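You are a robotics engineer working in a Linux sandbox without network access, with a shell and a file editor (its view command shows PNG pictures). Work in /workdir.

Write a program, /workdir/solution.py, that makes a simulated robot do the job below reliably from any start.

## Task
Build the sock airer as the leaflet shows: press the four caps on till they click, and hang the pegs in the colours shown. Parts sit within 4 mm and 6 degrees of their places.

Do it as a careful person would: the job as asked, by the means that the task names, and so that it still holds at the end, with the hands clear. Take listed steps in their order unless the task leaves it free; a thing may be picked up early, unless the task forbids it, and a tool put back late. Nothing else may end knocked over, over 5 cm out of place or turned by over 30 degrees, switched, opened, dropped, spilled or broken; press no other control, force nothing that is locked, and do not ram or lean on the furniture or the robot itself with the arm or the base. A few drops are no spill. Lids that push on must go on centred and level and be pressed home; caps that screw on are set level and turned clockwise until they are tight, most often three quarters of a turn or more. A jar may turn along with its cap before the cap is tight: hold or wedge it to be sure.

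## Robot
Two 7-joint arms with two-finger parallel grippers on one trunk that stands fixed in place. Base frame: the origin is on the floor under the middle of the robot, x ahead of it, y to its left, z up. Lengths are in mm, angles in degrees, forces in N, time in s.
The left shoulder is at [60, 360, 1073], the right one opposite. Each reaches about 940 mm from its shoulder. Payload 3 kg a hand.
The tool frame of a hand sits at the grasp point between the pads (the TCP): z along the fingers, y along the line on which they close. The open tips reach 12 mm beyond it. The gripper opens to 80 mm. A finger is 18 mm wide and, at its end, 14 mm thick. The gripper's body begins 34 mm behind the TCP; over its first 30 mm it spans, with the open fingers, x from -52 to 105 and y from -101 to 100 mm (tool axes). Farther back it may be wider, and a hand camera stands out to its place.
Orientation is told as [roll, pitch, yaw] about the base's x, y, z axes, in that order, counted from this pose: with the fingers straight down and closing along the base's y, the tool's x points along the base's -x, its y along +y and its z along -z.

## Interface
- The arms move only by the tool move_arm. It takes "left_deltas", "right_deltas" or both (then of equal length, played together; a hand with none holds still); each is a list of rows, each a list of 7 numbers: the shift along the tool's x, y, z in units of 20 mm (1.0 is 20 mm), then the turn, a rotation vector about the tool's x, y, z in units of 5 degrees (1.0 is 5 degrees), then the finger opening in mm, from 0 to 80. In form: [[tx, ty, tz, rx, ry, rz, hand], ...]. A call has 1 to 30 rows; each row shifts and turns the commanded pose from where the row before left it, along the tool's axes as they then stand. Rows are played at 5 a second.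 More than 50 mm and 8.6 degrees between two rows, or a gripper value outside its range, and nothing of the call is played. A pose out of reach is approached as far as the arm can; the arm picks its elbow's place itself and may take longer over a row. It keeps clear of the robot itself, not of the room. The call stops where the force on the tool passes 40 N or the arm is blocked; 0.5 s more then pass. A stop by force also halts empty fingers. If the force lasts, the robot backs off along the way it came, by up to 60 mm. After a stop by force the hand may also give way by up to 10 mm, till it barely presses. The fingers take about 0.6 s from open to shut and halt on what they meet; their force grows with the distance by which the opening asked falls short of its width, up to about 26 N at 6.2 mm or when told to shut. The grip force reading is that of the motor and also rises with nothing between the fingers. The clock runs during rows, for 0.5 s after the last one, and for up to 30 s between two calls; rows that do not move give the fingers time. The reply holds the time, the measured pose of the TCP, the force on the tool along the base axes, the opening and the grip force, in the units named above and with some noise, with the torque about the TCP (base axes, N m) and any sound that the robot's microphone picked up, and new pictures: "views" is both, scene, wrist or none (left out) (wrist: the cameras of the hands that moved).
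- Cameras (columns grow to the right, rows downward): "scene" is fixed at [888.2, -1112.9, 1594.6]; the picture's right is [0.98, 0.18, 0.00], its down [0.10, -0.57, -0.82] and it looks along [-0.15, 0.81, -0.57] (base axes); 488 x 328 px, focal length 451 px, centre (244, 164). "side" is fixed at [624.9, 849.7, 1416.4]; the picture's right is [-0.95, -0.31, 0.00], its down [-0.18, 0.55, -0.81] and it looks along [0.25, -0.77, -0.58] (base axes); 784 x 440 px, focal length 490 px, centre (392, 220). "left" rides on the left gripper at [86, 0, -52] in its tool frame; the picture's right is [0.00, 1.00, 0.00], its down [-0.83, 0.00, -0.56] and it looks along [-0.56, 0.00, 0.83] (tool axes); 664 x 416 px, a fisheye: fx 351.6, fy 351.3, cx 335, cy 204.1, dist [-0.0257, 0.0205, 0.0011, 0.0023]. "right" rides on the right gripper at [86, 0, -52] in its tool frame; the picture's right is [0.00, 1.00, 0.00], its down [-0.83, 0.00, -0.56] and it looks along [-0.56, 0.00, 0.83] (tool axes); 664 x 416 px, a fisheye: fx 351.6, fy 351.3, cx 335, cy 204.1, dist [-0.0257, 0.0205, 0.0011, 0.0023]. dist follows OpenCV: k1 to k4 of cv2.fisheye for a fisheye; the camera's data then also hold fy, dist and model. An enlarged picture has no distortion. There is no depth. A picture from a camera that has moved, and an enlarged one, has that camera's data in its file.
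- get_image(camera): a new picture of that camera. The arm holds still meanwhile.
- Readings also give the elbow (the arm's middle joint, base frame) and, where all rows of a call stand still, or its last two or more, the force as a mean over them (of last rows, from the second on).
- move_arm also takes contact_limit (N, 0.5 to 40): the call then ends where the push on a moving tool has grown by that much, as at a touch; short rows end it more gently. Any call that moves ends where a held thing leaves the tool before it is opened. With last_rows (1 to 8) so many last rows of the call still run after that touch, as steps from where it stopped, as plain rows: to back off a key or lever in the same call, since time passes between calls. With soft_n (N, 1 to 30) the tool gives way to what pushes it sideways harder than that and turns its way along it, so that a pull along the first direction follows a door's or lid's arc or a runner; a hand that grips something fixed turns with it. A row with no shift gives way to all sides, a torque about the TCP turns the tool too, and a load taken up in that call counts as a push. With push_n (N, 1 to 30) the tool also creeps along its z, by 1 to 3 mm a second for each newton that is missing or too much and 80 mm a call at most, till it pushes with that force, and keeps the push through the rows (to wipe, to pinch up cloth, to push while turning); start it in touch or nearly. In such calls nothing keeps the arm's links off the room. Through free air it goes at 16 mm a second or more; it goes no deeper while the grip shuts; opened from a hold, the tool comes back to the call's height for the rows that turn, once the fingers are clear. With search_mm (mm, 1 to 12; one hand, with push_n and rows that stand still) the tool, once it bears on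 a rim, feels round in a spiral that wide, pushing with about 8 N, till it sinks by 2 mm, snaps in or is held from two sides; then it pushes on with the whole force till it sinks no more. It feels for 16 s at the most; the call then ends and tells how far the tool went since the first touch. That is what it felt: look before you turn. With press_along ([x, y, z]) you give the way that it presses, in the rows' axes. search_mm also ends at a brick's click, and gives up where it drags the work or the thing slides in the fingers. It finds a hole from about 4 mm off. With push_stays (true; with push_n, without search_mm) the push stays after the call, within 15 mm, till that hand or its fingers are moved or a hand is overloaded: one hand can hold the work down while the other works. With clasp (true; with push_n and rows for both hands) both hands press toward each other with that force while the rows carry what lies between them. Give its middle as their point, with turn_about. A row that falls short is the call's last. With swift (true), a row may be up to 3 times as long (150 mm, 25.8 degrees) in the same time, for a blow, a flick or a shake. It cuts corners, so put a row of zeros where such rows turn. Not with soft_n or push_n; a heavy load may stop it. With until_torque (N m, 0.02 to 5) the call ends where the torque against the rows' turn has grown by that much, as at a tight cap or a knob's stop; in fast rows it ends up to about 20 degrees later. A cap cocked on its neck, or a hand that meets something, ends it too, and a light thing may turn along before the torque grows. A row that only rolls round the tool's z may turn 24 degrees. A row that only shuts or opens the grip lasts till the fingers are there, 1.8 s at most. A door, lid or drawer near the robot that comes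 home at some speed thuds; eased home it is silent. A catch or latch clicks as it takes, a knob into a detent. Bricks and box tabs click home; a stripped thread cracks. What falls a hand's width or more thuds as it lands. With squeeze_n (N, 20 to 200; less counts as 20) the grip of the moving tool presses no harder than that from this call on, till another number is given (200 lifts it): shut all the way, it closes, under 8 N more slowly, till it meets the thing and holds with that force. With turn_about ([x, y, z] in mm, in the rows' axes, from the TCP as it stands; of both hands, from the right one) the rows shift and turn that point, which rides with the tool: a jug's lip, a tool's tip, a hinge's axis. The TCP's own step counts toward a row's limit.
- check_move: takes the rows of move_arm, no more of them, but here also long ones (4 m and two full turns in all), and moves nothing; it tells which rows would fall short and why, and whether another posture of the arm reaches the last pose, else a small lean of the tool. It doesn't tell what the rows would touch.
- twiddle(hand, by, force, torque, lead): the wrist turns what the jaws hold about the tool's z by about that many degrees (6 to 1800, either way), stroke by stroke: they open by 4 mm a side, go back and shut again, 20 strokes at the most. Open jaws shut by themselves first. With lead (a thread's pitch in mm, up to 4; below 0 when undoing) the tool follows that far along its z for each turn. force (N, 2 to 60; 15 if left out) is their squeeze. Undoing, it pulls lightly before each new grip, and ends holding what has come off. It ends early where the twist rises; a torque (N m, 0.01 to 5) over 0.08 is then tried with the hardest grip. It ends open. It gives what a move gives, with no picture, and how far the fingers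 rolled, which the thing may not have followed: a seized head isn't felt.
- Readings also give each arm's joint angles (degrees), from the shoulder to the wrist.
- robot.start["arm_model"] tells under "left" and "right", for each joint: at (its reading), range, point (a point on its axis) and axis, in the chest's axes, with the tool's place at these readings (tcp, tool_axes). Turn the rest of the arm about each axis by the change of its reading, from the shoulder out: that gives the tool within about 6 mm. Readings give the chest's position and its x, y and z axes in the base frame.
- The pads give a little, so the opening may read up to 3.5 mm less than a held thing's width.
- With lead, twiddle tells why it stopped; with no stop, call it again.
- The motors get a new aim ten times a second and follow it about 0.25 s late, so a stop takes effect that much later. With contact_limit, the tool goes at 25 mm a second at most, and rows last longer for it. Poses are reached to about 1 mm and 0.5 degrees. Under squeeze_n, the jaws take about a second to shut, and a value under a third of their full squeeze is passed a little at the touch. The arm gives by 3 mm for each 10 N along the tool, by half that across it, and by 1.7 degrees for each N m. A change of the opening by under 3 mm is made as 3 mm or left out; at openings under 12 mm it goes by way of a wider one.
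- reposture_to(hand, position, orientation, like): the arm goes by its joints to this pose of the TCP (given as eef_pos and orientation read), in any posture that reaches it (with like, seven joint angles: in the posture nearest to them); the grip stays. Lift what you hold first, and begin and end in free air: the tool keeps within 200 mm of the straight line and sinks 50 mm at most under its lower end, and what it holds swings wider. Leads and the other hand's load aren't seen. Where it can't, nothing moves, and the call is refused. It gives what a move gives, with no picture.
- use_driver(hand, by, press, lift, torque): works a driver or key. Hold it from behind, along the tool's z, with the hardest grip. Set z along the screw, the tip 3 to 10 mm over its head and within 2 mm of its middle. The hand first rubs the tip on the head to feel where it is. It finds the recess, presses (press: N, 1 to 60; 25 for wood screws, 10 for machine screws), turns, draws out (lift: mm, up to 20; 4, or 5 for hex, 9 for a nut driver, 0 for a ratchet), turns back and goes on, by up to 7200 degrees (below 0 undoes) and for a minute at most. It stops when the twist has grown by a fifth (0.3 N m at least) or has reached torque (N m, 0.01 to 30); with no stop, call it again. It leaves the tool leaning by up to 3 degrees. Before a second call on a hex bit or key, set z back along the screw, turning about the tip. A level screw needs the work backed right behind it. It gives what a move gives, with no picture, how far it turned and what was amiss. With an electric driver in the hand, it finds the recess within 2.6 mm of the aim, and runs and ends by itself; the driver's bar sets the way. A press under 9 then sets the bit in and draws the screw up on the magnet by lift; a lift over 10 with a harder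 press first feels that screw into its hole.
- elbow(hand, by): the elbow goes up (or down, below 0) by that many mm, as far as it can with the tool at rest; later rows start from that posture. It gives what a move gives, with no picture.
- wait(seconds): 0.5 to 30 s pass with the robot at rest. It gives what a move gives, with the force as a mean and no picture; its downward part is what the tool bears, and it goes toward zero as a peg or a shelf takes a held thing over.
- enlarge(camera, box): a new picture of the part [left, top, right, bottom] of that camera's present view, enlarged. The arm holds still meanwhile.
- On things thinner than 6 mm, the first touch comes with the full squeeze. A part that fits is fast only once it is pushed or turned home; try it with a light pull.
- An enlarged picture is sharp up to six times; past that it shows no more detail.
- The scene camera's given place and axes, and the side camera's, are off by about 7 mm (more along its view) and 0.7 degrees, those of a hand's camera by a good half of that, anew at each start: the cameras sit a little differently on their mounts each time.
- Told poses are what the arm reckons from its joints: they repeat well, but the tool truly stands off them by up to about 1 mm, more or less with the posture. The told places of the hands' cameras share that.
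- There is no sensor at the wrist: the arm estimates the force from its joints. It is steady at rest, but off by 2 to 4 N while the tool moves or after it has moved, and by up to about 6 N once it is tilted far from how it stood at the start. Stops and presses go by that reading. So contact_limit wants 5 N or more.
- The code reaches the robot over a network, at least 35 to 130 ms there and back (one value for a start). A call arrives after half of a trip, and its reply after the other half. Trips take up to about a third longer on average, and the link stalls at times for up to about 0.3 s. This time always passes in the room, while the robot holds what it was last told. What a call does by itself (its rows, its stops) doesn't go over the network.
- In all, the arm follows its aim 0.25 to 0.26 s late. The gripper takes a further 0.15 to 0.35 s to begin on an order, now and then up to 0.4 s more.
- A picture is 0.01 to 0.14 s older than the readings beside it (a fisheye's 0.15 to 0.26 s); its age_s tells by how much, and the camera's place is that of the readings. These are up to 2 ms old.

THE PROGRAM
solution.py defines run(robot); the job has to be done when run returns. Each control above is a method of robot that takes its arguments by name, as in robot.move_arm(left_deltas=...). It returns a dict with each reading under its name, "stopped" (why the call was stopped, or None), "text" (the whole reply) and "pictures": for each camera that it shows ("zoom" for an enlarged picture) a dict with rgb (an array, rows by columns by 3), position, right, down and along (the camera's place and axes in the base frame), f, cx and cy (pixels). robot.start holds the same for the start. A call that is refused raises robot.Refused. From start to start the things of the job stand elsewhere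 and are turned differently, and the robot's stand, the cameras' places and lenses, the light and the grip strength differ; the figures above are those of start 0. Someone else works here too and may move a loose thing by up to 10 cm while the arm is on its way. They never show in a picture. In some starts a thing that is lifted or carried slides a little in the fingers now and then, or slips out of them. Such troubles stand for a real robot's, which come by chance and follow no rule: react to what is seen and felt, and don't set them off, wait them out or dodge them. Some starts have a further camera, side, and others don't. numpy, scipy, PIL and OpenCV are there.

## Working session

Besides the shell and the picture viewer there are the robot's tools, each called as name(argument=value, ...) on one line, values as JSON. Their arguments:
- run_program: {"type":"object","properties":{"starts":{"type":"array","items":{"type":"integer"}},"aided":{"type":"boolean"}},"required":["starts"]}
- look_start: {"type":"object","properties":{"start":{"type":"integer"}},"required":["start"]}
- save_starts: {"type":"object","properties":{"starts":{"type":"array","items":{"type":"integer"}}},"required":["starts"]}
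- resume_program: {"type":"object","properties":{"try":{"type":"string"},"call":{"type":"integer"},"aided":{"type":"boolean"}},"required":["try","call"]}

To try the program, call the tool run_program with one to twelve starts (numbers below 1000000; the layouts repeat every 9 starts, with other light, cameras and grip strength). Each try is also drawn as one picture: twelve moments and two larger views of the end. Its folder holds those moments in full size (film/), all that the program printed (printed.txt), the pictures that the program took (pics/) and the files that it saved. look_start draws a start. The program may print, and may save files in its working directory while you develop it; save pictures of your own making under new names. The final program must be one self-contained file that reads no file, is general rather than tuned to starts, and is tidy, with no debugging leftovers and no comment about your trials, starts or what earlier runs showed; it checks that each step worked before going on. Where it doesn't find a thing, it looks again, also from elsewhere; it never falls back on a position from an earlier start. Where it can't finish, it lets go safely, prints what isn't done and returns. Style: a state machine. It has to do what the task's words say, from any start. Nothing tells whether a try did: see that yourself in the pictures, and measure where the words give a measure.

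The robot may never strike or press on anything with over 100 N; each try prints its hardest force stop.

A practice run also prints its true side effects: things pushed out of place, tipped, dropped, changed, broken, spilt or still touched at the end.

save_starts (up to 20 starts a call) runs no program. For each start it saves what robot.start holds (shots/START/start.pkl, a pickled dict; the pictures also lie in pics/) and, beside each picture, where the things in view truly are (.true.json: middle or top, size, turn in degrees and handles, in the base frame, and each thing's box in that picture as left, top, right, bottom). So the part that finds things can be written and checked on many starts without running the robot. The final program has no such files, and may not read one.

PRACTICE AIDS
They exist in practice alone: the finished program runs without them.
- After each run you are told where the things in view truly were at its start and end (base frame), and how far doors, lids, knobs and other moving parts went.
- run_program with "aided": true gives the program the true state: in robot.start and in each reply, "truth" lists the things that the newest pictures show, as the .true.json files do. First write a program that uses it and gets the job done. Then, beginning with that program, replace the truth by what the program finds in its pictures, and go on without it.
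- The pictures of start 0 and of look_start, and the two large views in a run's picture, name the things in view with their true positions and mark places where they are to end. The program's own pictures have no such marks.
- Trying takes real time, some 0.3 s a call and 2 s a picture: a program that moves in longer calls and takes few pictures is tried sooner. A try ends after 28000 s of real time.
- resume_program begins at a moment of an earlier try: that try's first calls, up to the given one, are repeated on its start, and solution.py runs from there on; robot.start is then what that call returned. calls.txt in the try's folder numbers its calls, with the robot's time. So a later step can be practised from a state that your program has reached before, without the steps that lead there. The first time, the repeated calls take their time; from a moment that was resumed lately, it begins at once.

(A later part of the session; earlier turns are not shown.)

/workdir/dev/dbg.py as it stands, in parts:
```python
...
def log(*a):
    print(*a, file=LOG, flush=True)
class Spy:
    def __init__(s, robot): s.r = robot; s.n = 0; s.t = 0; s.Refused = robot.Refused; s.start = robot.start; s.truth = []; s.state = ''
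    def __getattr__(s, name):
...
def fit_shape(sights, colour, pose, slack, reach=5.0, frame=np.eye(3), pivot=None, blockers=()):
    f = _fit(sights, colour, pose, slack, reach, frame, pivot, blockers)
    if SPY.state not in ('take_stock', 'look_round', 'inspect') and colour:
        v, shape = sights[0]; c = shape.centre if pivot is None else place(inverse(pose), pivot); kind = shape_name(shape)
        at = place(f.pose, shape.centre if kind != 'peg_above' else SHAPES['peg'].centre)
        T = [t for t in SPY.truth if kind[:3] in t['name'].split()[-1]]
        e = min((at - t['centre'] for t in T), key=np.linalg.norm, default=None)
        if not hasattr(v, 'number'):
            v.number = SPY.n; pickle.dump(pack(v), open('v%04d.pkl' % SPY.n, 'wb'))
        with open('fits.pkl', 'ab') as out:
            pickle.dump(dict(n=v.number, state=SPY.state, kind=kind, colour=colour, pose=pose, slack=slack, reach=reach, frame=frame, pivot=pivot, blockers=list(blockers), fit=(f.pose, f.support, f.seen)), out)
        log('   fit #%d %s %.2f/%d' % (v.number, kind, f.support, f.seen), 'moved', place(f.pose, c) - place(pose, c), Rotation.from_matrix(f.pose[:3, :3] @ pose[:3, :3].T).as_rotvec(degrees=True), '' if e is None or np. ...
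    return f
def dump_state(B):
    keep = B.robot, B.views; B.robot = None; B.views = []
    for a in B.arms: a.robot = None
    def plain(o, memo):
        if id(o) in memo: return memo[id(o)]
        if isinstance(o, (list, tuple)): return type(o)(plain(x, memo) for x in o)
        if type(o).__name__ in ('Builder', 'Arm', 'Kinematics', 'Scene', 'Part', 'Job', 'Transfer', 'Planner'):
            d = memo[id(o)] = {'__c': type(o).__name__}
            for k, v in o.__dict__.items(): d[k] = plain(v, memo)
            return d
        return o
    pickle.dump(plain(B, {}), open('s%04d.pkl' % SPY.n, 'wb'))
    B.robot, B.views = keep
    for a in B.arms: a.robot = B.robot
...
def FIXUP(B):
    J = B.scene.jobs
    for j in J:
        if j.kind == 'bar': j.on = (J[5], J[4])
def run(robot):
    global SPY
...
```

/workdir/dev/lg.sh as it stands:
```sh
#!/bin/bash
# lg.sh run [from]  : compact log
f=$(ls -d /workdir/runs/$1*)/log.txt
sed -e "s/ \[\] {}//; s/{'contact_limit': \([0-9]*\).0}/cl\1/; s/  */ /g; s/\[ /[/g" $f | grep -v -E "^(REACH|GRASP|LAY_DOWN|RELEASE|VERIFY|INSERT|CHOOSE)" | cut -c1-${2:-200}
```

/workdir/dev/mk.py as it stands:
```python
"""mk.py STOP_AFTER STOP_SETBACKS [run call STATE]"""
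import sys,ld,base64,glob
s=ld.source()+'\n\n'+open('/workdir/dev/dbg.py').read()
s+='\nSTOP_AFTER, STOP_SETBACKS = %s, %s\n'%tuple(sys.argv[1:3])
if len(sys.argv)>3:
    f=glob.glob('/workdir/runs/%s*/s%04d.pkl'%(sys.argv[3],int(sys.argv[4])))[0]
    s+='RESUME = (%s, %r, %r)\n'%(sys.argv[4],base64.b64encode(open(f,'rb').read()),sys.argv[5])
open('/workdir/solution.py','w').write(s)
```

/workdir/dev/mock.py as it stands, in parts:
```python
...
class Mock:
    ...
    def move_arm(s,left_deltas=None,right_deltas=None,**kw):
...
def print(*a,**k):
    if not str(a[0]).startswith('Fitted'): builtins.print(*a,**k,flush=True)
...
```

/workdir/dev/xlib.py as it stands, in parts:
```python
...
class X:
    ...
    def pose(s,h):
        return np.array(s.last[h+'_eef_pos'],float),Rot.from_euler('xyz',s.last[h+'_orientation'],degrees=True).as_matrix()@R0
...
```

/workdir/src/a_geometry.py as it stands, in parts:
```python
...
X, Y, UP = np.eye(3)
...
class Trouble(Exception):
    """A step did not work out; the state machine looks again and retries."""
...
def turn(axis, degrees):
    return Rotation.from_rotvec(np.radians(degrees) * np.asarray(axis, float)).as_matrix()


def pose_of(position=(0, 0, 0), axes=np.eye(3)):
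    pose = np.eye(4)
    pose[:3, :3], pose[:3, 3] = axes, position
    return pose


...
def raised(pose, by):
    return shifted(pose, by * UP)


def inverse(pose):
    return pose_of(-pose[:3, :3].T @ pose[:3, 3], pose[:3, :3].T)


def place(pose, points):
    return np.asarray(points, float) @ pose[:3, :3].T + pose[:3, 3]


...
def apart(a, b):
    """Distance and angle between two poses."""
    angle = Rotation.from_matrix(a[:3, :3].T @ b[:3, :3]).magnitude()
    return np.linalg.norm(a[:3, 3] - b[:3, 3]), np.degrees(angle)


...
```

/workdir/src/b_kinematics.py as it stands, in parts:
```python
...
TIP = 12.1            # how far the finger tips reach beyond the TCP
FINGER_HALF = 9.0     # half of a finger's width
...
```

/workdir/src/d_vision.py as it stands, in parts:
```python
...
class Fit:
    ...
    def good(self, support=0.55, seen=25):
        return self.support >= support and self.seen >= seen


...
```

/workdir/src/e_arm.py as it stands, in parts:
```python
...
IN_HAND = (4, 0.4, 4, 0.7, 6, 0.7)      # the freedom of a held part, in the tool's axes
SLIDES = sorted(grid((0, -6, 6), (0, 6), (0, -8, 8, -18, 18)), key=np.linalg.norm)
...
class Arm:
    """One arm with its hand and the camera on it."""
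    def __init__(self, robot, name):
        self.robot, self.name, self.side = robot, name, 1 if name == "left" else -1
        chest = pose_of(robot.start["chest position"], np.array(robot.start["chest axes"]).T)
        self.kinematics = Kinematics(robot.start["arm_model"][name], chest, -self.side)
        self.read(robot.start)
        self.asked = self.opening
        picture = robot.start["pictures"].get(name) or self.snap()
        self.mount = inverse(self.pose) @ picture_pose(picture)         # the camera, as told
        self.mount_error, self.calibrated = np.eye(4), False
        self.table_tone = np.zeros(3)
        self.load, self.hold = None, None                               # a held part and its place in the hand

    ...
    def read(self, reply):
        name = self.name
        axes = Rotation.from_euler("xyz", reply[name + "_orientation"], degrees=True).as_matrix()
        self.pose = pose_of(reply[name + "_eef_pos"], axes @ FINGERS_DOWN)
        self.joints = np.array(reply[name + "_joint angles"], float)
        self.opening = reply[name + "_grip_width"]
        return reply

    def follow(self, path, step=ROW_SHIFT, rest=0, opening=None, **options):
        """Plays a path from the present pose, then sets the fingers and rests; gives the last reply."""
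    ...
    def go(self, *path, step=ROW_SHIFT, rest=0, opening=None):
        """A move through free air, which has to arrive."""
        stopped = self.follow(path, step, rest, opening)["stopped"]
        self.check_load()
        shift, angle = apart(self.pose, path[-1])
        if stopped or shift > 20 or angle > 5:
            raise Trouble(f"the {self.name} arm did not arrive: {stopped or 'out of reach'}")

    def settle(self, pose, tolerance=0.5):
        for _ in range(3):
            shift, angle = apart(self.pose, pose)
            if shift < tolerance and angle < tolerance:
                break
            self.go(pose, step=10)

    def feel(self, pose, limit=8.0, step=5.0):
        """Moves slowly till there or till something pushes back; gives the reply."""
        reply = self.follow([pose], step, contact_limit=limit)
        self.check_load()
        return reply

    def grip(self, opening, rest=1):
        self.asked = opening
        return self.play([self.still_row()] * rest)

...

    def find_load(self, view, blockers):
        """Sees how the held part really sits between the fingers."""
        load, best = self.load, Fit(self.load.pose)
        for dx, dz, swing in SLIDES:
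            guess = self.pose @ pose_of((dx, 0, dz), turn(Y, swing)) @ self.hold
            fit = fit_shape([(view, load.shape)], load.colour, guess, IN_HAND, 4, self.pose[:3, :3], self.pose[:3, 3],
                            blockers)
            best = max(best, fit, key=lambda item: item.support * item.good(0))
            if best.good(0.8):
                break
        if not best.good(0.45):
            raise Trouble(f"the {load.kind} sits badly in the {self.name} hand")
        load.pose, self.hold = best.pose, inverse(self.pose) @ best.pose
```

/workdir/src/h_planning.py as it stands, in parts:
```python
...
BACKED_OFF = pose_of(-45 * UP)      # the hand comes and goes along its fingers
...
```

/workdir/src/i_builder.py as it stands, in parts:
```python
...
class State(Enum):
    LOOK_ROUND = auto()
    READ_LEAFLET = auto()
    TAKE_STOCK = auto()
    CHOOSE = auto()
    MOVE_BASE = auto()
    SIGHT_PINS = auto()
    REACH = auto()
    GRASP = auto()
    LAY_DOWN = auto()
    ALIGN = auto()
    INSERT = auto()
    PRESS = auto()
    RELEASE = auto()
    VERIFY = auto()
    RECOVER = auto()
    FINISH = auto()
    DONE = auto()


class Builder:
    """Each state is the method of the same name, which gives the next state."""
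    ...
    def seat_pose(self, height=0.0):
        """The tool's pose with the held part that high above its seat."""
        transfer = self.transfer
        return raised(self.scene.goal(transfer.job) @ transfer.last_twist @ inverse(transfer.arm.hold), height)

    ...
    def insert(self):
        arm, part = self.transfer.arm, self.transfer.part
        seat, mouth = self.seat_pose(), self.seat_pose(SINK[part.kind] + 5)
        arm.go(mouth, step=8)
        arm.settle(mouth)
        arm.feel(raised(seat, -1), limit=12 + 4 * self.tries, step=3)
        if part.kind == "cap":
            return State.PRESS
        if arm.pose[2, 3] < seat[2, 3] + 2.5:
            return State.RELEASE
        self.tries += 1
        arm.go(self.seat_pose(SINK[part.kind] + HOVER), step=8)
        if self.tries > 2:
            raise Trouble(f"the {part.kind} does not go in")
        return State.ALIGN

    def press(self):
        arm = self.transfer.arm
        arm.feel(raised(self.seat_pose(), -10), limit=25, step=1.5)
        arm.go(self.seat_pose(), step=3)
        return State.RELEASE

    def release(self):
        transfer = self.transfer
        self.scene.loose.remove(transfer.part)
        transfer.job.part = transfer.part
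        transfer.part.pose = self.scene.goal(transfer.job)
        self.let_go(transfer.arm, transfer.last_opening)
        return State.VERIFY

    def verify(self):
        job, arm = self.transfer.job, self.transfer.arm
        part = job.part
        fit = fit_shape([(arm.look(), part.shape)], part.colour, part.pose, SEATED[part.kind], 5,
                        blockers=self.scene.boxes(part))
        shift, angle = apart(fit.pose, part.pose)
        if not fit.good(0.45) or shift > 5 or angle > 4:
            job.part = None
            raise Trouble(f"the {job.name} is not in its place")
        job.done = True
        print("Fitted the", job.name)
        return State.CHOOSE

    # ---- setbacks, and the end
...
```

View /workdir/view/a.png

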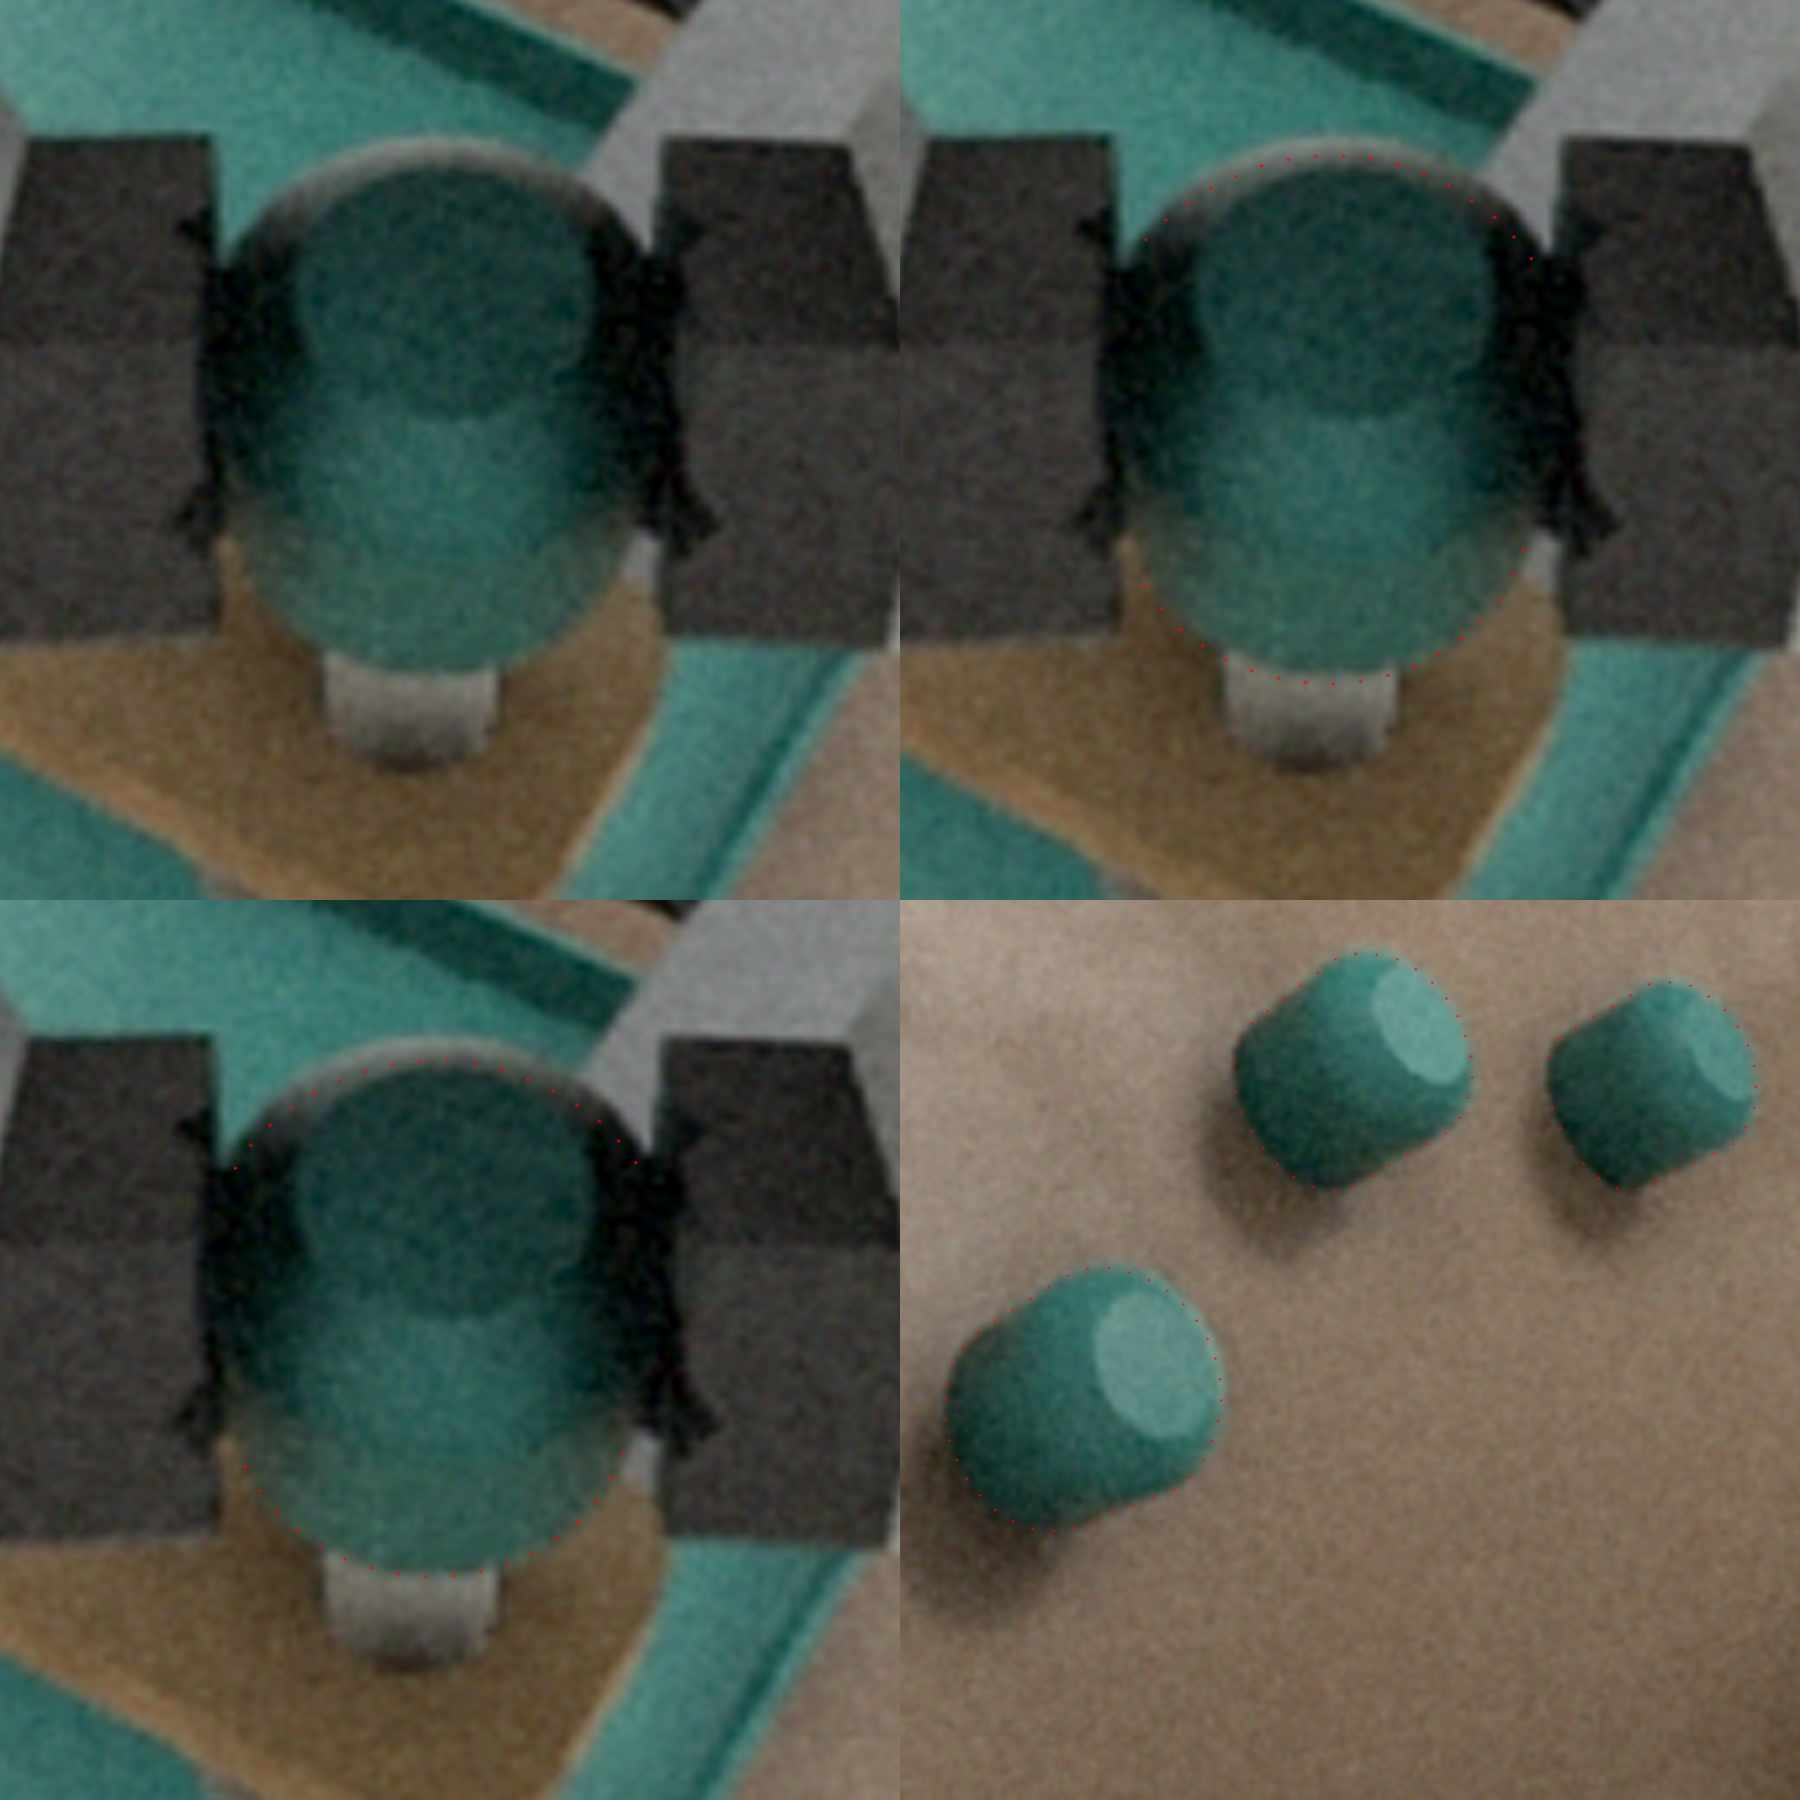

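```bash
cd /workdir; python3 - <<'E'
f='/workdir/src/e_arm.py'; s=open(f).read()
a=s.index('    def find_load(self, view, blockers):')
s=s[:a]+'''    def find_load(self, view, blockers):
        """Sees how the held part really sits between the fingers; small slides are the likelier."""
        load, found = self.load, []
        for dx, dz, swing in SLIDES:
            guess = self.pose @ pose_of((dx, 0, dz), turn(Y, swing)) @ self.hold
            fit = fit_shape([(view, load.shape)], load.colour, guess, IN_HAND, 4, self.pose[:3, :3], self.pose[:3, 3],
                            blockers)
            shift, angle = apart(fit.pose @ inverse(self.hold), self.pose)
            found.append((fit.support * fit.good(0) - min(0.03 * shift + 0.015 * angle, 0.2), fit))
            if found[-1][0] > 0.8:
                break
        _, best = max(found, key=lambda item: item[0])
        if not best.good(0.45):
            raise Trouble(f"the {load.kind} sits badly in the {self.name} hand")
        load.pose, self.hold = best.pose, inverse(self.pose) @ best.pose

'''
open(f,'w').write(s)
f='/workdir/src/i_builder.py'; s=open(f).read()
s=s.replace('''        arm.feel(raised(self.seat_pose(), -10), limit=25, step=1.5)
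        arm.go(self.seat_pose(), step=3)
''','''        for depth in range(1, 14):
            reply = arm.follow([raised(self.seat_pose(), 2 - depth)], step=1.5, rest=3, contact_limit=40)
            print(depth, self.seat_pose()[2, 3], reply["text"] if depth in (1,) or "click" in reply["text"] else "")
            if "click" in reply["text"] or reply[arm.name + "_ft_force"][2] > 32:
                break
        arm.go(self.seat_pose(), step=3)
''')
open(f,'w').write(s)
f='/workdir/dev/dbg.py'; s=open(f).read()
s=s.replace("        log('   fit #%d %s","        if not (SPY.state == 'align' and frame[0, 0] != 1): log('   fit #%d %s")
s=s.replace("def dump_state(B):","""_find_load = Arm.find_load
def find_load(a, view, blockers):
    h = a.hold; n = SPY.fits = 0; t = time.process_time()
    _find_load(a, view, blockers)
    d = a.hold @ inverse(h); at = a.load.centre
    T = [t for t in SPY.truth if a.load.kind[:3] in t['name'].split()[-1]]
    e = min((at - t['centre'] for t in T), key=np.linalg.norm, default=None)
    log('   load #%d %s best %.2f' % (SPY.n, a.load.kind, SPY.best), 'slid', d[:3, 3], Rotation.from_matrix(d[:3, :3]).as_rotvec(degrees=True), '' if e is None or np.linalg.norm(e) > 30 else 'err %s' % e, 'cpu %.1f' % (time.process_time() - t))
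    SPY.best = 0
Arm.find_load = find_load
def dump_state(B):""")
s=s.replace("    if SPY.state not in ('take_stock'","    SPY.best = max(SPY.best, f.support) if SPY.state == 'align' and frame[0, 0] != 1 else 0\n    if SPY.state not in ('take_stock'").replace("s.state = ''","s.state = ''; s.best = 0")
open(f,'w').write(s)
E
cd dev; python3 mk.py 20 1 013 284 ALIGN
```

```text
(no output)
```

resume_program(try="013_start0", call=284, aided=true)

```text
start 0: the program ran to its end; ended at 506 s after 19 calls; force stops 0; side effects: none; picture: runs/014_start0/film.png
truly, at the start (base frame, mm): teal airer base middle [836.0, 13.0, 758.0], turned -97.0 degrees; white airer leg middle [852.0, 216.0, 748.0], turned -84.0 degrees; white airer leg middle [830.0, 269.0, 748.0], turned -87.0 degrees; white airer leg middle [830.0, 310.0, 748.0], turned -90.0 degrees; white airer leg middle [849.0, 353.0, 748.0], turned -84.0 degrees; grey end rail middle [624.0, 291.0, 746.0], turned 3.0 degrees; wooden peg bar middle [619.0, -12.0, 746.0], turned -88.0 degrees; grey end rail middle [682.0, 244.0, 746.0], turned -7.0 degrees; wooden peg bar middle [681.0, -43.0, 746.0], turned -86.0 degrees; red dolly peg middle [826.0, -249.0, 786.0], turned -76.0 degrees; red dolly peg middle [790.0, -304.0, 786.0], turned -76.0 degrees; yellow dolly peg middle [769.0, -216.0, 786.0], turned -76.0 degrees; yellow dolly peg middle [848.0, -336.0, 786.0], turned -76.0 degrees; purple dolly peg middle [801.0, -347.0, 786.0], turned -76.0 degrees; purple dolly peg middle [815.0, -205.0, 786.0], turned -76.0 degrees; blue dolly peg middle [837.0, -292.0, 786.0], turned -76.0 degrees
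truly, at the end (base frame, mm): teal airer base middle [688.0, 4.0, 758.0], turned -91.0 degrees; white airer leg middle [759.0, -125.0, 852.0], turned 179.0 degrees; white airer leg middle [613.0, -123.0, 852.0], turned 179.0 degrees; white airer leg middle [617.0, 133.0, 852.0], turned 179.0 degrees; white airer leg middle [763.0, 131.0, 852.0], turned 179.0 degrees; grey end rail middle [690.0, 131.0, 926.0], turned 89.0 degrees; wooden peg bar middle [615.0, 5.0, 938.0], turned -91.0 degrees; grey end rail middle [686.0, -124.0, 926.0], turned 89.0 degrees; wooden peg bar middle [760.0, 2.0, 938.0], turned -91.0 degrees; red dolly peg middle [826.0, -249.0, 786.0], turned -76.0 degrees; red dolly peg middle [790.0, -304.0, 786.0], turned -76.0 degrees; yellow dolly peg middle [769.0, -216.0, 786.0], turned -76.0 degrees; yellow dolly peg middle [848.0, -336.0, 786.0], turned -76.0 degrees; purple dolly peg middle [801.0, -347.0, 786.0], turned -76.0 degrees; purple dolly peg middle [815.0, -205.0, 786.0], turned -76.0 degrees; blue dolly peg middle [837.0, -292.0, 786.0], turned -76.0 degrees
1 960.6778958089396 time: 487.3
left_eef_pos: [429.5, 478.9, 1080.9]
left_orientation: [0.1, 0.1, 0.0]
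left_ft_force: [2.1, 1.9, -1.7]
left_mean force: [2.04, 1.88, -1.56]
left_torque: [-0.28, 0.27, -0.05]
left_grip_width: 34.2
left_gripper_force: 0.1
left_joint angles: [-25.4, -28.8, 7.0, 145.7, 3.6, 63.0, -20.9]
left_elbow: [-7.9, 316.1, 1388.9]
right_eef_pos: [761.4, 131.3, 962.7]
right_orientation: [0.2, 33.6, -150.4]
right_ft_force: [1.1, 0.5, 6.5]
right_mean force: [1.14, 0.55, 6.52]
right_torque: [-0.21, -0.09, 0.34]
right_grip_width: 19.2
right_gripper_force: 26.2
right_joint angles: [15.1, 55.5, 30.6, 67.2, -45.3, 33.1, -151.0]
right_elbow: [339.1, -241.0, 1193.9]
right joints allow a turn about the tool's z of: [310.0, -60.0]
chest position: [-0.1, 0.2, 1073.0]
chest axes: [[1.0, 0.0, 0.0001], [0.0, 1.0, 0.0], [-0.0001, 0.0, 1.0]]
2 960.6778958089396 
3 960.6778958089396 
4 960.6778958089396 
5 960.6778958089396 
6 960.6778958089396 
7 960.6778958089396 
8 960.6778958089396 
9 960.6778958089396 
halt release the right arm did not arrive: out of reach
halted at 303
```

```bash
cd /workdir/dev; ./lg.sh 014 400; python3 ov.py 014 2 800 $(grep "fit #" ../runs/014*/log.txt | sed 's/.*fit #\([0-9]*\).*/\1/' | uniq); ls ../runs/014*/film
```

```text
ALIGN #284 t=0
 load #286 cap best 0.81 slid [0.1 -0.1 0.3] [0.1 -2.8 0.1] cpu 0.8
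 fit #286 bar 0.80/176 moved [-0.8 -0.1 0. ] [-0. -0. 0.] err [-0.2 0.5 -0. ]
 load #288 cap best 0.83 slid [0.7 -0.1 -0.2] [0.1 -1.2 0.1] cpu 0.6
 fit #288 bar 0.84/161 moved [-0.1 0.4 0. ] [-0. -0. 0.] err [-0.4 0.9 -0. ]
 #291 t=486 r {'contact_limit': 12} [762.2, 132.2, 962.8] F [0.8, -0.1, 5.2] w 19.2 
PRESS #291 t=486
 #292 t=487 r cl [761.4, 131.3, 962.7] F [1.1, 0.5, 6.5] w 19.2 
 #293 t=489 r cl [761.9, 132.0, 962.5] F [0.7, 0.3, 8.1] w 19.2 
 #294 t=490 r cl [762.4, 131.5, 962.2] F [0.0, 0.6, 11.3] w 19.2 
 #295 t=492 r cl [762.4, 131.5, 961.2] F [0.2, 0.0, 14.6] w 18.9 ['heard: snap'] {'heard': 'snap'}
 #296 t=494 r cl [762.6, 132.0, 961.0] F [0.3, 0.2, 17.3] w 19.2 
 #297 t=496 r cl [761.9, 132.1, 960.0] F [0.9, 0.3, 22.8] w 18.9 
 #298 t=498 r cl [762.2, 132.0, 958.8] F [1.1, 0.6, 26.6] w 18.9 
 #299 t=499 r cl [762.1, 131.5, 958.7] F [0.1, 1.7, 30.1] w 18.9 
 #300 t=501 r cl [761.9, 131.6, 958.6] F [0.1, 1.4, 37.0] w 18.9 
 TROUBLE the right arm did not arrive: out of reach
00_386s.png
01_386s.png
02_407s.png
03_407s.png
04_432s.png
05_432s.png
06_455s.png
07_455s.png
08_481s.png
09_481s.png
10_506s.png
11_506s.png
```

View /workdir/runs/014_start0/film.png

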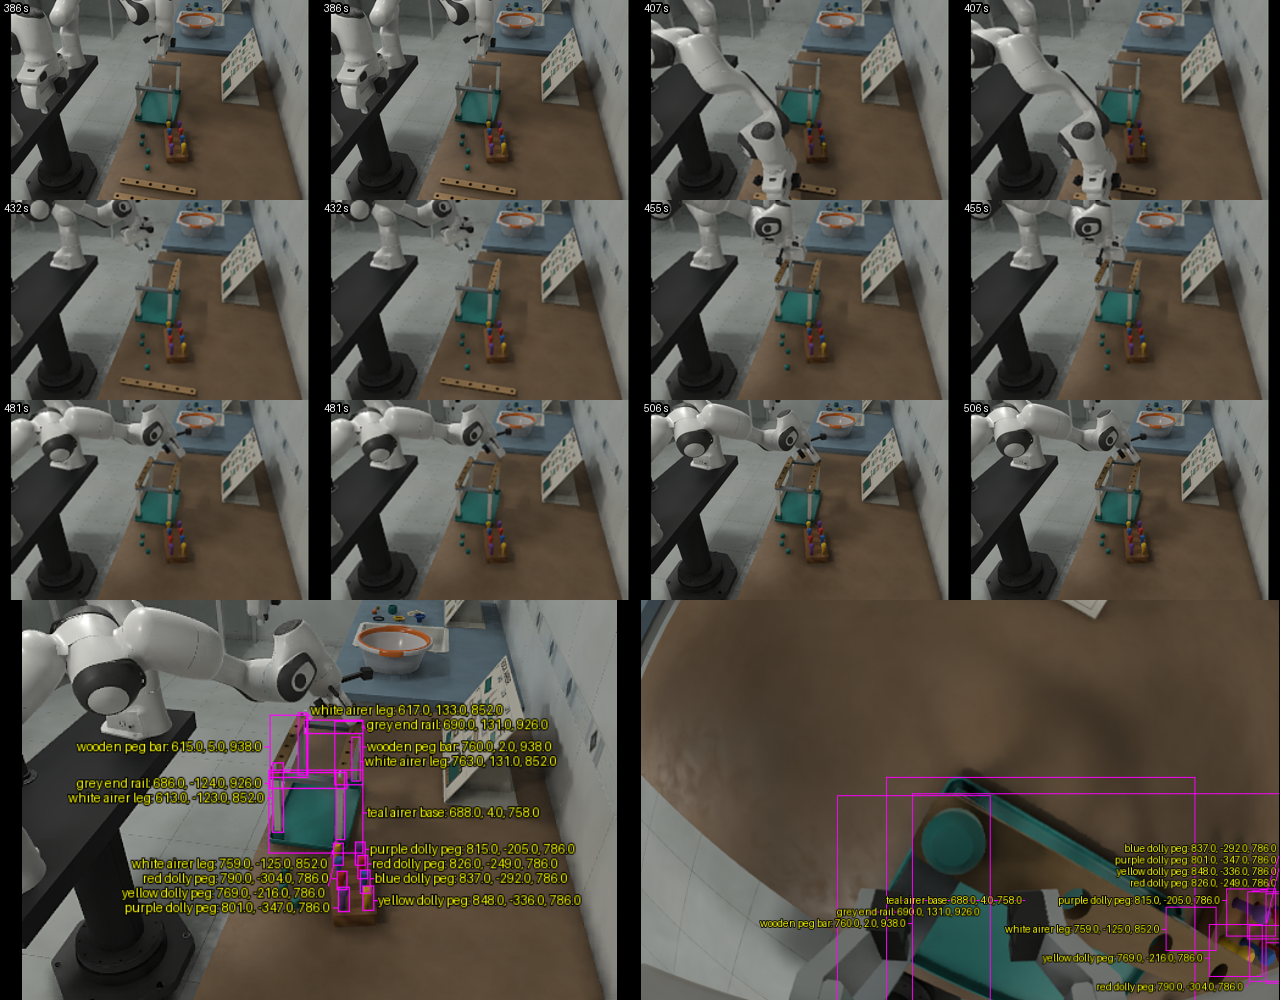

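```bash
cd /workdir; tail -22 runs/014_start0/calls.txt | cut -c1-400; grep -h "commanded pose" runs/012*/log.txt | head -2 | cut -c1-600
```

```text
282 471.8 s move_arm
283 473.0 s move_arm
284 474.2 s move_arm
285 479.0 s move_arm
286 479.1 s get_image
287 481.2 s move_arm
288 481.3 s get_image
289 483.1 s move_arm
290 483.9 s move_arm
291 485.9 s move_arm
292 487.3 s move_arm
293 488.8 s move_arm
294 490.4 s move_arm
295 492.2 s move_arm
296 494.0 s move_arm
297 495.8 s move_arm
298 497.6 s move_arm
299 499.4 s move_arm
300 501.4 s move_arm
301 502.1 s move_arm
302 504.2 s move_arm
303 506.0 s move_arm
   #121 t=218 l {'contact_limit': 8.0} [613.3, -114.0, 821.0] F [1.3, 1.5, 2.2] w 15.4 stopped in row 13 (left hand): the force on the tool changed by as much as was asked; the commanded pose now l ["stopped in row 13 (left hand): the force on the tool changed by as much as was asked; the commanded pose now lies on the row's line, as far along as t"] {}
   #180 t=310 l {'contact_limit': 8.0} [617.2, 142.8, 847.1] F [1.2, 2.0, -0.7] w 15.4 stopped in row 5 (left hand): the force on the tool changed by as much as was asked; the commanded pose now li ["stopped in row 5 (left hand): the force on the tool changed by as much as was asked; the commanded pose now lies on the row's line, as far along as th"] {}
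```

```bash
cd /workdir; cat > solution.py <<'E'
import numpy as np
from scipy.spatial.transform import Rotation
def run(robot):
    r=robot.start
    R=Rotation.from_euler('xyz',r['right_orientation'],degrees=True).as_matrix()@np.diag([-1.,1,-1])
    down=R.T@[0,0,-1.]
    def mv(tag,d,n=1,still=3,**k):
        rows=[[*map(float,down*d/20/n),0,0,0,0]]*n+[[0]*7]*still
        r=robot.move_arm(right_deltas=rows,**k)
        ex=[l for l in r['text'].split('\n') if not l.startswith(('left_','right_','time','chest','right j'))]
        print(tag,r['time'],r['right_eef_pos'],r['right_ft_force'],ex)
    mv('still',0); mv('still',0)
    mv('up10',-10); mv('still',0); mv('dn10',10,5); mv('still',0)
    mv('dn1',1); mv('still',0); mv('still',0)
    mv('up',-5)
    mv('push20',0,still=12,push_n=20,press_along=[float(v) for v in down]); mv('still',0)
    mv('push30',0,still=12,push_n=30,press_along=[float(v) for v in down]); mv('still',0)
    mv('up1',-1); mv('dn3',3); mv('still',0); mv('dn3',3); mv('still',0);mv('dn3',3); mv('still',0); mv('up9',-9)
    mv('cl',15,8,0,contact_limit=12); mv('still',0)
    mv('pull',-5);mv('back',5)
E
```

```text
(no output)
```

resume_program(try="014_start0", call=291)

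```text
start 0: the program ran to its end; ended at 527 s after 26 calls; force stops 1, the hardest at 40 N; side effects: airer cap3 is still touched; airer bar1 is still touched; picture: runs/015_start0/film.png
truly, at the start (base frame, mm): teal airer base middle [836.0, 13.0, 758.0], turned -97.0 degrees; white airer leg middle [852.0, 216.0, 748.0], turned -84.0 degrees; white airer leg middle [830.0, 269.0, 748.0], turned -87.0 degrees; white airer leg middle [830.0, 310.0, 748.0], turned -90.0 degrees; white airer leg middle [849.0, 353.0, 748.0], turned -84.0 degrees; grey end rail middle [624.0, 291.0, 746.0], turned 3.0 degrees; wooden peg bar middle [619.0, -12.0, 746.0], turned -88.0 degrees; grey end rail middle [682.0, 244.0, 746.0], turned -7.0 degrees; wooden peg bar middle [681.0, -43.0, 746.0], turned -86.0 degrees; red dolly peg middle [826.0, -249.0, 786.0], turned -76.0 degrees; red dolly peg middle [790.0, -304.0, 786.0], turned -76.0 degrees; yellow dolly peg middle [769.0, -216.0, 786.0], turned -76.0 degrees; yellow dolly peg middle [848.0, -336.0, 786.0], turned -76.0 degrees; purple dolly peg middle [801.0, -347.0, 786.0], turned -76.0 degrees; purple dolly peg middle [815.0, -205.0, 786.0], turned -76.0 degrees; blue dolly peg middle [837.0, -292.0, 786.0], turned -76.0 degrees
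truly, at the end (base frame, mm): teal airer base middle [688.0, 4.0, 758.0], turned -91.0 degrees; white airer leg middle [759.0, -125.0, 852.0], turned 178.0 degrees; white airer leg middle [613.0, -123.0, 852.0], turned 179.0 degrees; white airer leg middle [618.0, 133.0, 852.0], turned 179.0 degrees; white airer leg middle [764.0, 131.0, 852.0], turned 178.0 degrees; grey end rail middle [691.0, 133.0, 926.0], turned 89.0 degrees; wooden peg bar middle [617.0, 6.0, 938.0], turned -91.0 degrees; grey end rail middle [686.0, -124.0, 926.0], turned 89.0 degrees; wooden peg bar middle [762.0, 4.0, 938.0], turned -91.0 degrees; red dolly peg middle [826.0, -249.0, 786.0], turned -76.0 degrees; red dolly peg middle [790.0, -304.0, 786.0], turned -76.0 degrees; yellow dolly peg middle [769.0, -216.0, 786.0], turned -76.0 degrees; yellow dolly peg middle [848.0, -336.0, 786.0], turned -76.0 degrees; purple dolly peg middle [801.0, -347.0, 786.0], turned -76.0 degrees; purple dolly peg middle [815.0, -205.0, 786.0], turned -76.0 degrees; blue dolly peg middle [837.0, -292.0, 786.0], turned -76.0 degrees
still 487.2 [762.1, 131.9, 962.9] [0.9, -0.1, 5.2] []
still 488.6 [762.1, 131.9, 962.9] [0.9, -0.1, 5.1] []
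up10 490.0 [762.2, 131.8, 970.1] [0.4, 1.0, -0.5] []
still 491.4 [762.2, 131.8, 970.1] [0.3, 0.9, -0.6] []
dn10 493.6 [762.0, 132.1, 962.8] [-0.3, 0.2, 6.1] []
still 495.0 [762.0, 132.1, 962.8] [-0.3, 0.1, 6.1] []
dn1 496.4 [762.0, 131.6, 962.7] [-0.3, 0.5, 7.4] []
still 497.7 [762.0, 131.6, 962.7] [-0.3, 0.5, 7.4] []
still 499.1 [762.0, 131.6, 962.7] [-0.4, 0.5, 7.3] []
up 500.5 [762.2, 131.5, 963.7] [-0.3, 0.6, 1.3] []
push20 503.7 [762.9, 131.9, 960.7] [0.4, 0.4, 19.8] ['heard: snap']
still 505.1 [762.9, 131.9, 960.7] [0.4, 0.3, 19.8] []
push30 508.3 [763.2, 132.3, 958.7] [0.2, -0.3, 30.4] []
still 509.7 [763.2, 132.3, 958.7] [0.1, -0.2, 30.5] []
up1 511.1 [762.9, 132.4, 958.7] [0.8, 0.1, 27.8] []
dn3 512.5 [763.4, 132.5, 958.7] [0.1, -0.1, 31.4] []
still 513.8 [763.5, 132.5, 958.7] [0.1, -0.2, 31.4] []
dn3 515.2 [763.2, 132.7, 958.6] [0.7, -0.2, 35.2] []
still 516.6 [763.2, 132.7, 958.6] [0.7, -0.1, 35.1] []
dn3 518.0 [763.1, 133.3, 958.6] [0.6, -0.4, 39.1] []
still 519.4 [763.1, 133.3, 958.6] [0.7, -0.2, 39.1] []
up9 520.8 [763.1, 132.9, 958.7] [0.7, 0.5, 28.6] []
cl 522.6 [764.0, 132.8, 959.2] [-1.7, 0.0, 5.3] ['stops so far: 1, the hardest at 40 N', 'stopped in row 7 (right hand): the force on the tool passed its limit at 40 N (the readings are from after the stop); the commanded pose is now the measured one']
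still 524.0 [764.1, 132.8, 959.2] [-1.5, -0.2, 5.3] ['stops so far: 1, the hardest at 40 N']
pull 525.4 [763.9, 133.0, 962.1] [-1.0, 0.2, -2.4] ['stops so far: 1, the hardest at 40 N']
back 526.8 [763.6, 133.0, 959.1] [-0.4, 0.2, 3.0] ['stops so far: 1, the hardest at 40 N']
```

```bash
cd /workdir; python3 - <<'E'
f='/workdir/src/e_arm.py'; s=open(f).read()
s=s.replace('''        self.read(robot.start)
''','''        self.clicked = False
        self.read(robot.start)
''')
s=s.replace('''        self.opening = reply[name + "_grip_width"]
''','''        self.opening = reply[name + "_grip_width"]
        self.clicked |= any(sound in str(reply.get("heard")) for sound in ("click", "snap"))
''')
s=s.replace('''    def grip(self, opening, rest=1):''','''    def press(self, limits):
        """Presses straight down, harder each time, till something clicks."""
        for limit in limits:
            if not self.clicked:
                self.feel(raised(self.pose, -40), limit, step=1.5)

    def grip(self, opening, rest=1):''')
open(f,'w').write(s)
f='/workdir/src/i_builder.py'; s=open(f).read()
a=s.index('    def press(self):'); b=s.index('    def release(self):')
s=s[:a]+'''    def press(self):
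        self.transfer.arm.press((13, 22))
        return State.RELEASE

'''+s[b:]
s=s.replace('''        arm.go(mouth, step=8)
''','''        arm.clicked = False
        arm.go(mouth, step=8)
''')
s=s.replace('''        job.done = True
        print("Fitted the", job.name)
        return State.CHOOSE
''','''        if job.kind == "cap" and not arm.clicked:
            return State.TAMP
        job.done = True
        print("Fitted the", job.name)
        return State.CHOOSE

    def tamp(self):
        """Presses on a cap that has not clicked with the tips of the shut fingers."""
        arm, cap = self.transfer.arm, self.transfer.part
        axes = arm.pose[:3, :3]
        edge = (FINGER_HALF * np.clip(-axes[2, 0] / 0.05, -1, 1), 0, TIP)
        touch = pose_of(place(cap.pose, CAP_HEIGHT * UP), axes) @ pose_of(np.negative(edge))
        arm.grip(0)
        arm.go(raised(touch, 10), step=10)
        arm.settle(raised(touch, 8))
        arm.press((20, 30))
        arm.go(raised(touch, 10), step=10)
        arm.go(self.seat_pose() @ BACKED_OFF, step=14, rest=4, opening=self.transfer.last_opening)
        if not arm.clicked:
            raise Trouble("the cap does not click")
        return State.VERIFY
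''')
s=s.replace("    VERIFY = auto()\n","    VERIFY = auto()\n    TAMP = auto()\n")
open(f,'w').write(s)
f='/workdir/dev/dbg.py'; s=open(f).read()
s=s.replace("""        if j.kind == 'bar': j.on = (J[5], J[4])""","""        if j.kind == 'bar': j.on = (J[5], J[4])
    for a in B.arms: a.clicked = False""")
s+='''
_press = Builder.press
def press(B):
    if 'right cap' in B.transfer.job.name: return State.RELEASE
    return _press(B)
Builder.press = press
'''
open(f,'w').write(s)
E
cd dev; python3 mk.py 20 1 013 284 ALIGN
```

```text
(no output)
```

resume_program(try="013_start0", call=284, aided=true)

```text
start 0: the program ran to its end; ended at 803 s after 225 calls; force stops 0; side effects: none; picture: runs/016_start0/film.png
truly, at the start (base frame, mm): teal airer base middle [836.0, 13.0, 758.0], turned -97.0 degrees; white airer leg middle [852.0, 216.0, 748.0], turned -84.0 degrees; white airer leg middle [830.0, 269.0, 748.0], turned -87.0 degrees; white airer leg middle [830.0, 310.0, 748.0], turned -90.0 degrees; white airer leg middle [849.0, 353.0, 748.0], turned -84.0 degrees; grey end rail middle [624.0, 291.0, 746.0], turned 3.0 degrees; wooden peg bar middle [619.0, -12.0, 746.0], turned -88.0 degrees; grey end rail middle [682.0, 244.0, 746.0], turned -7.0 degrees; wooden peg bar middle [681.0, -43.0, 746.0], turned -86.0 degrees; red dolly peg middle [826.0, -249.0, 786.0], turned -76.0 degrees; red dolly peg middle [790.0, -304.0, 786.0], turned -76.0 degrees; yellow dolly peg middle [769.0, -216.0, 786.0], turned -76.0 degrees; yellow dolly peg middle [848.0, -336.0, 786.0], turned -76.0 degrees; purple dolly peg middle [801.0, -347.0, 786.0], turned -76.0 degrees; purple dolly peg middle [815.0, -205.0, 786.0], turned -76.0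 degrees; blue dolly peg middle [837.0, -292.0, 786.0], turned -76.0 degrees
truly, at the end (base frame, mm): teal airer base middle [688.0, 4.0, 758.0], turned -91.0 degrees; white airer leg middle [759.0, -125.0, 852.0], turned 179.0 degrees; white airer leg middle [613.0, -124.0, 852.0], turned 179.0 degrees; white airer leg middle [617.0, 133.0, 852.0], turned 179.0 degrees; white airer leg middle [763.0, 131.0, 852.0], turned 179.0 degrees; grey end rail middle [690.0, 132.0, 926.0], turned 89.0 degrees; wooden peg bar middle [615.0, 4.0, 938.0], turned -91.0 degrees; grey end rail middle [686.0, -125.0, 926.0], turned 89.0 degrees; wooden peg bar middle [761.0, 3.0, 938.0], turned -91.0 degrees; red dolly peg middle [615.0, 30.0, 918.0], turned -77.0 degrees; red dolly peg middle [615.0, 79.0, 917.0], turned -16.0 degrees; yellow dolly peg middle [614.0, -21.0, 918.0], turned -31.0 degrees; yellow dolly peg middle [614.0, -70.0, 918.0], turned -92.0 degrees; purple dolly peg middle [762.0, 78.0, 918.0], turned -33.0 degrees; purple dolly peg middle [761.0, 29.0, 918.0], turned -77.0 degrees; blue dolly peg middle [761.0, -72.0, 917.0], turned -61.0 degrees
Fitted the far left cap
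Fitted the far right cap
Fitted the near left cap
Fitted the near right cap
Fitted the purple peg 1 of the far bar
Fitted the purple peg 2 of the far bar
Fitted the blue peg 3 of the far bar
Fitted the blue peg 4 of the far bar
Fitted the red peg 1 of the near bar
Fitted the red peg 2 of the near bar
Fitted the yellow peg 3 of the near bar
Fitted the yellow peg 4 of the near bar
halted at 509
```

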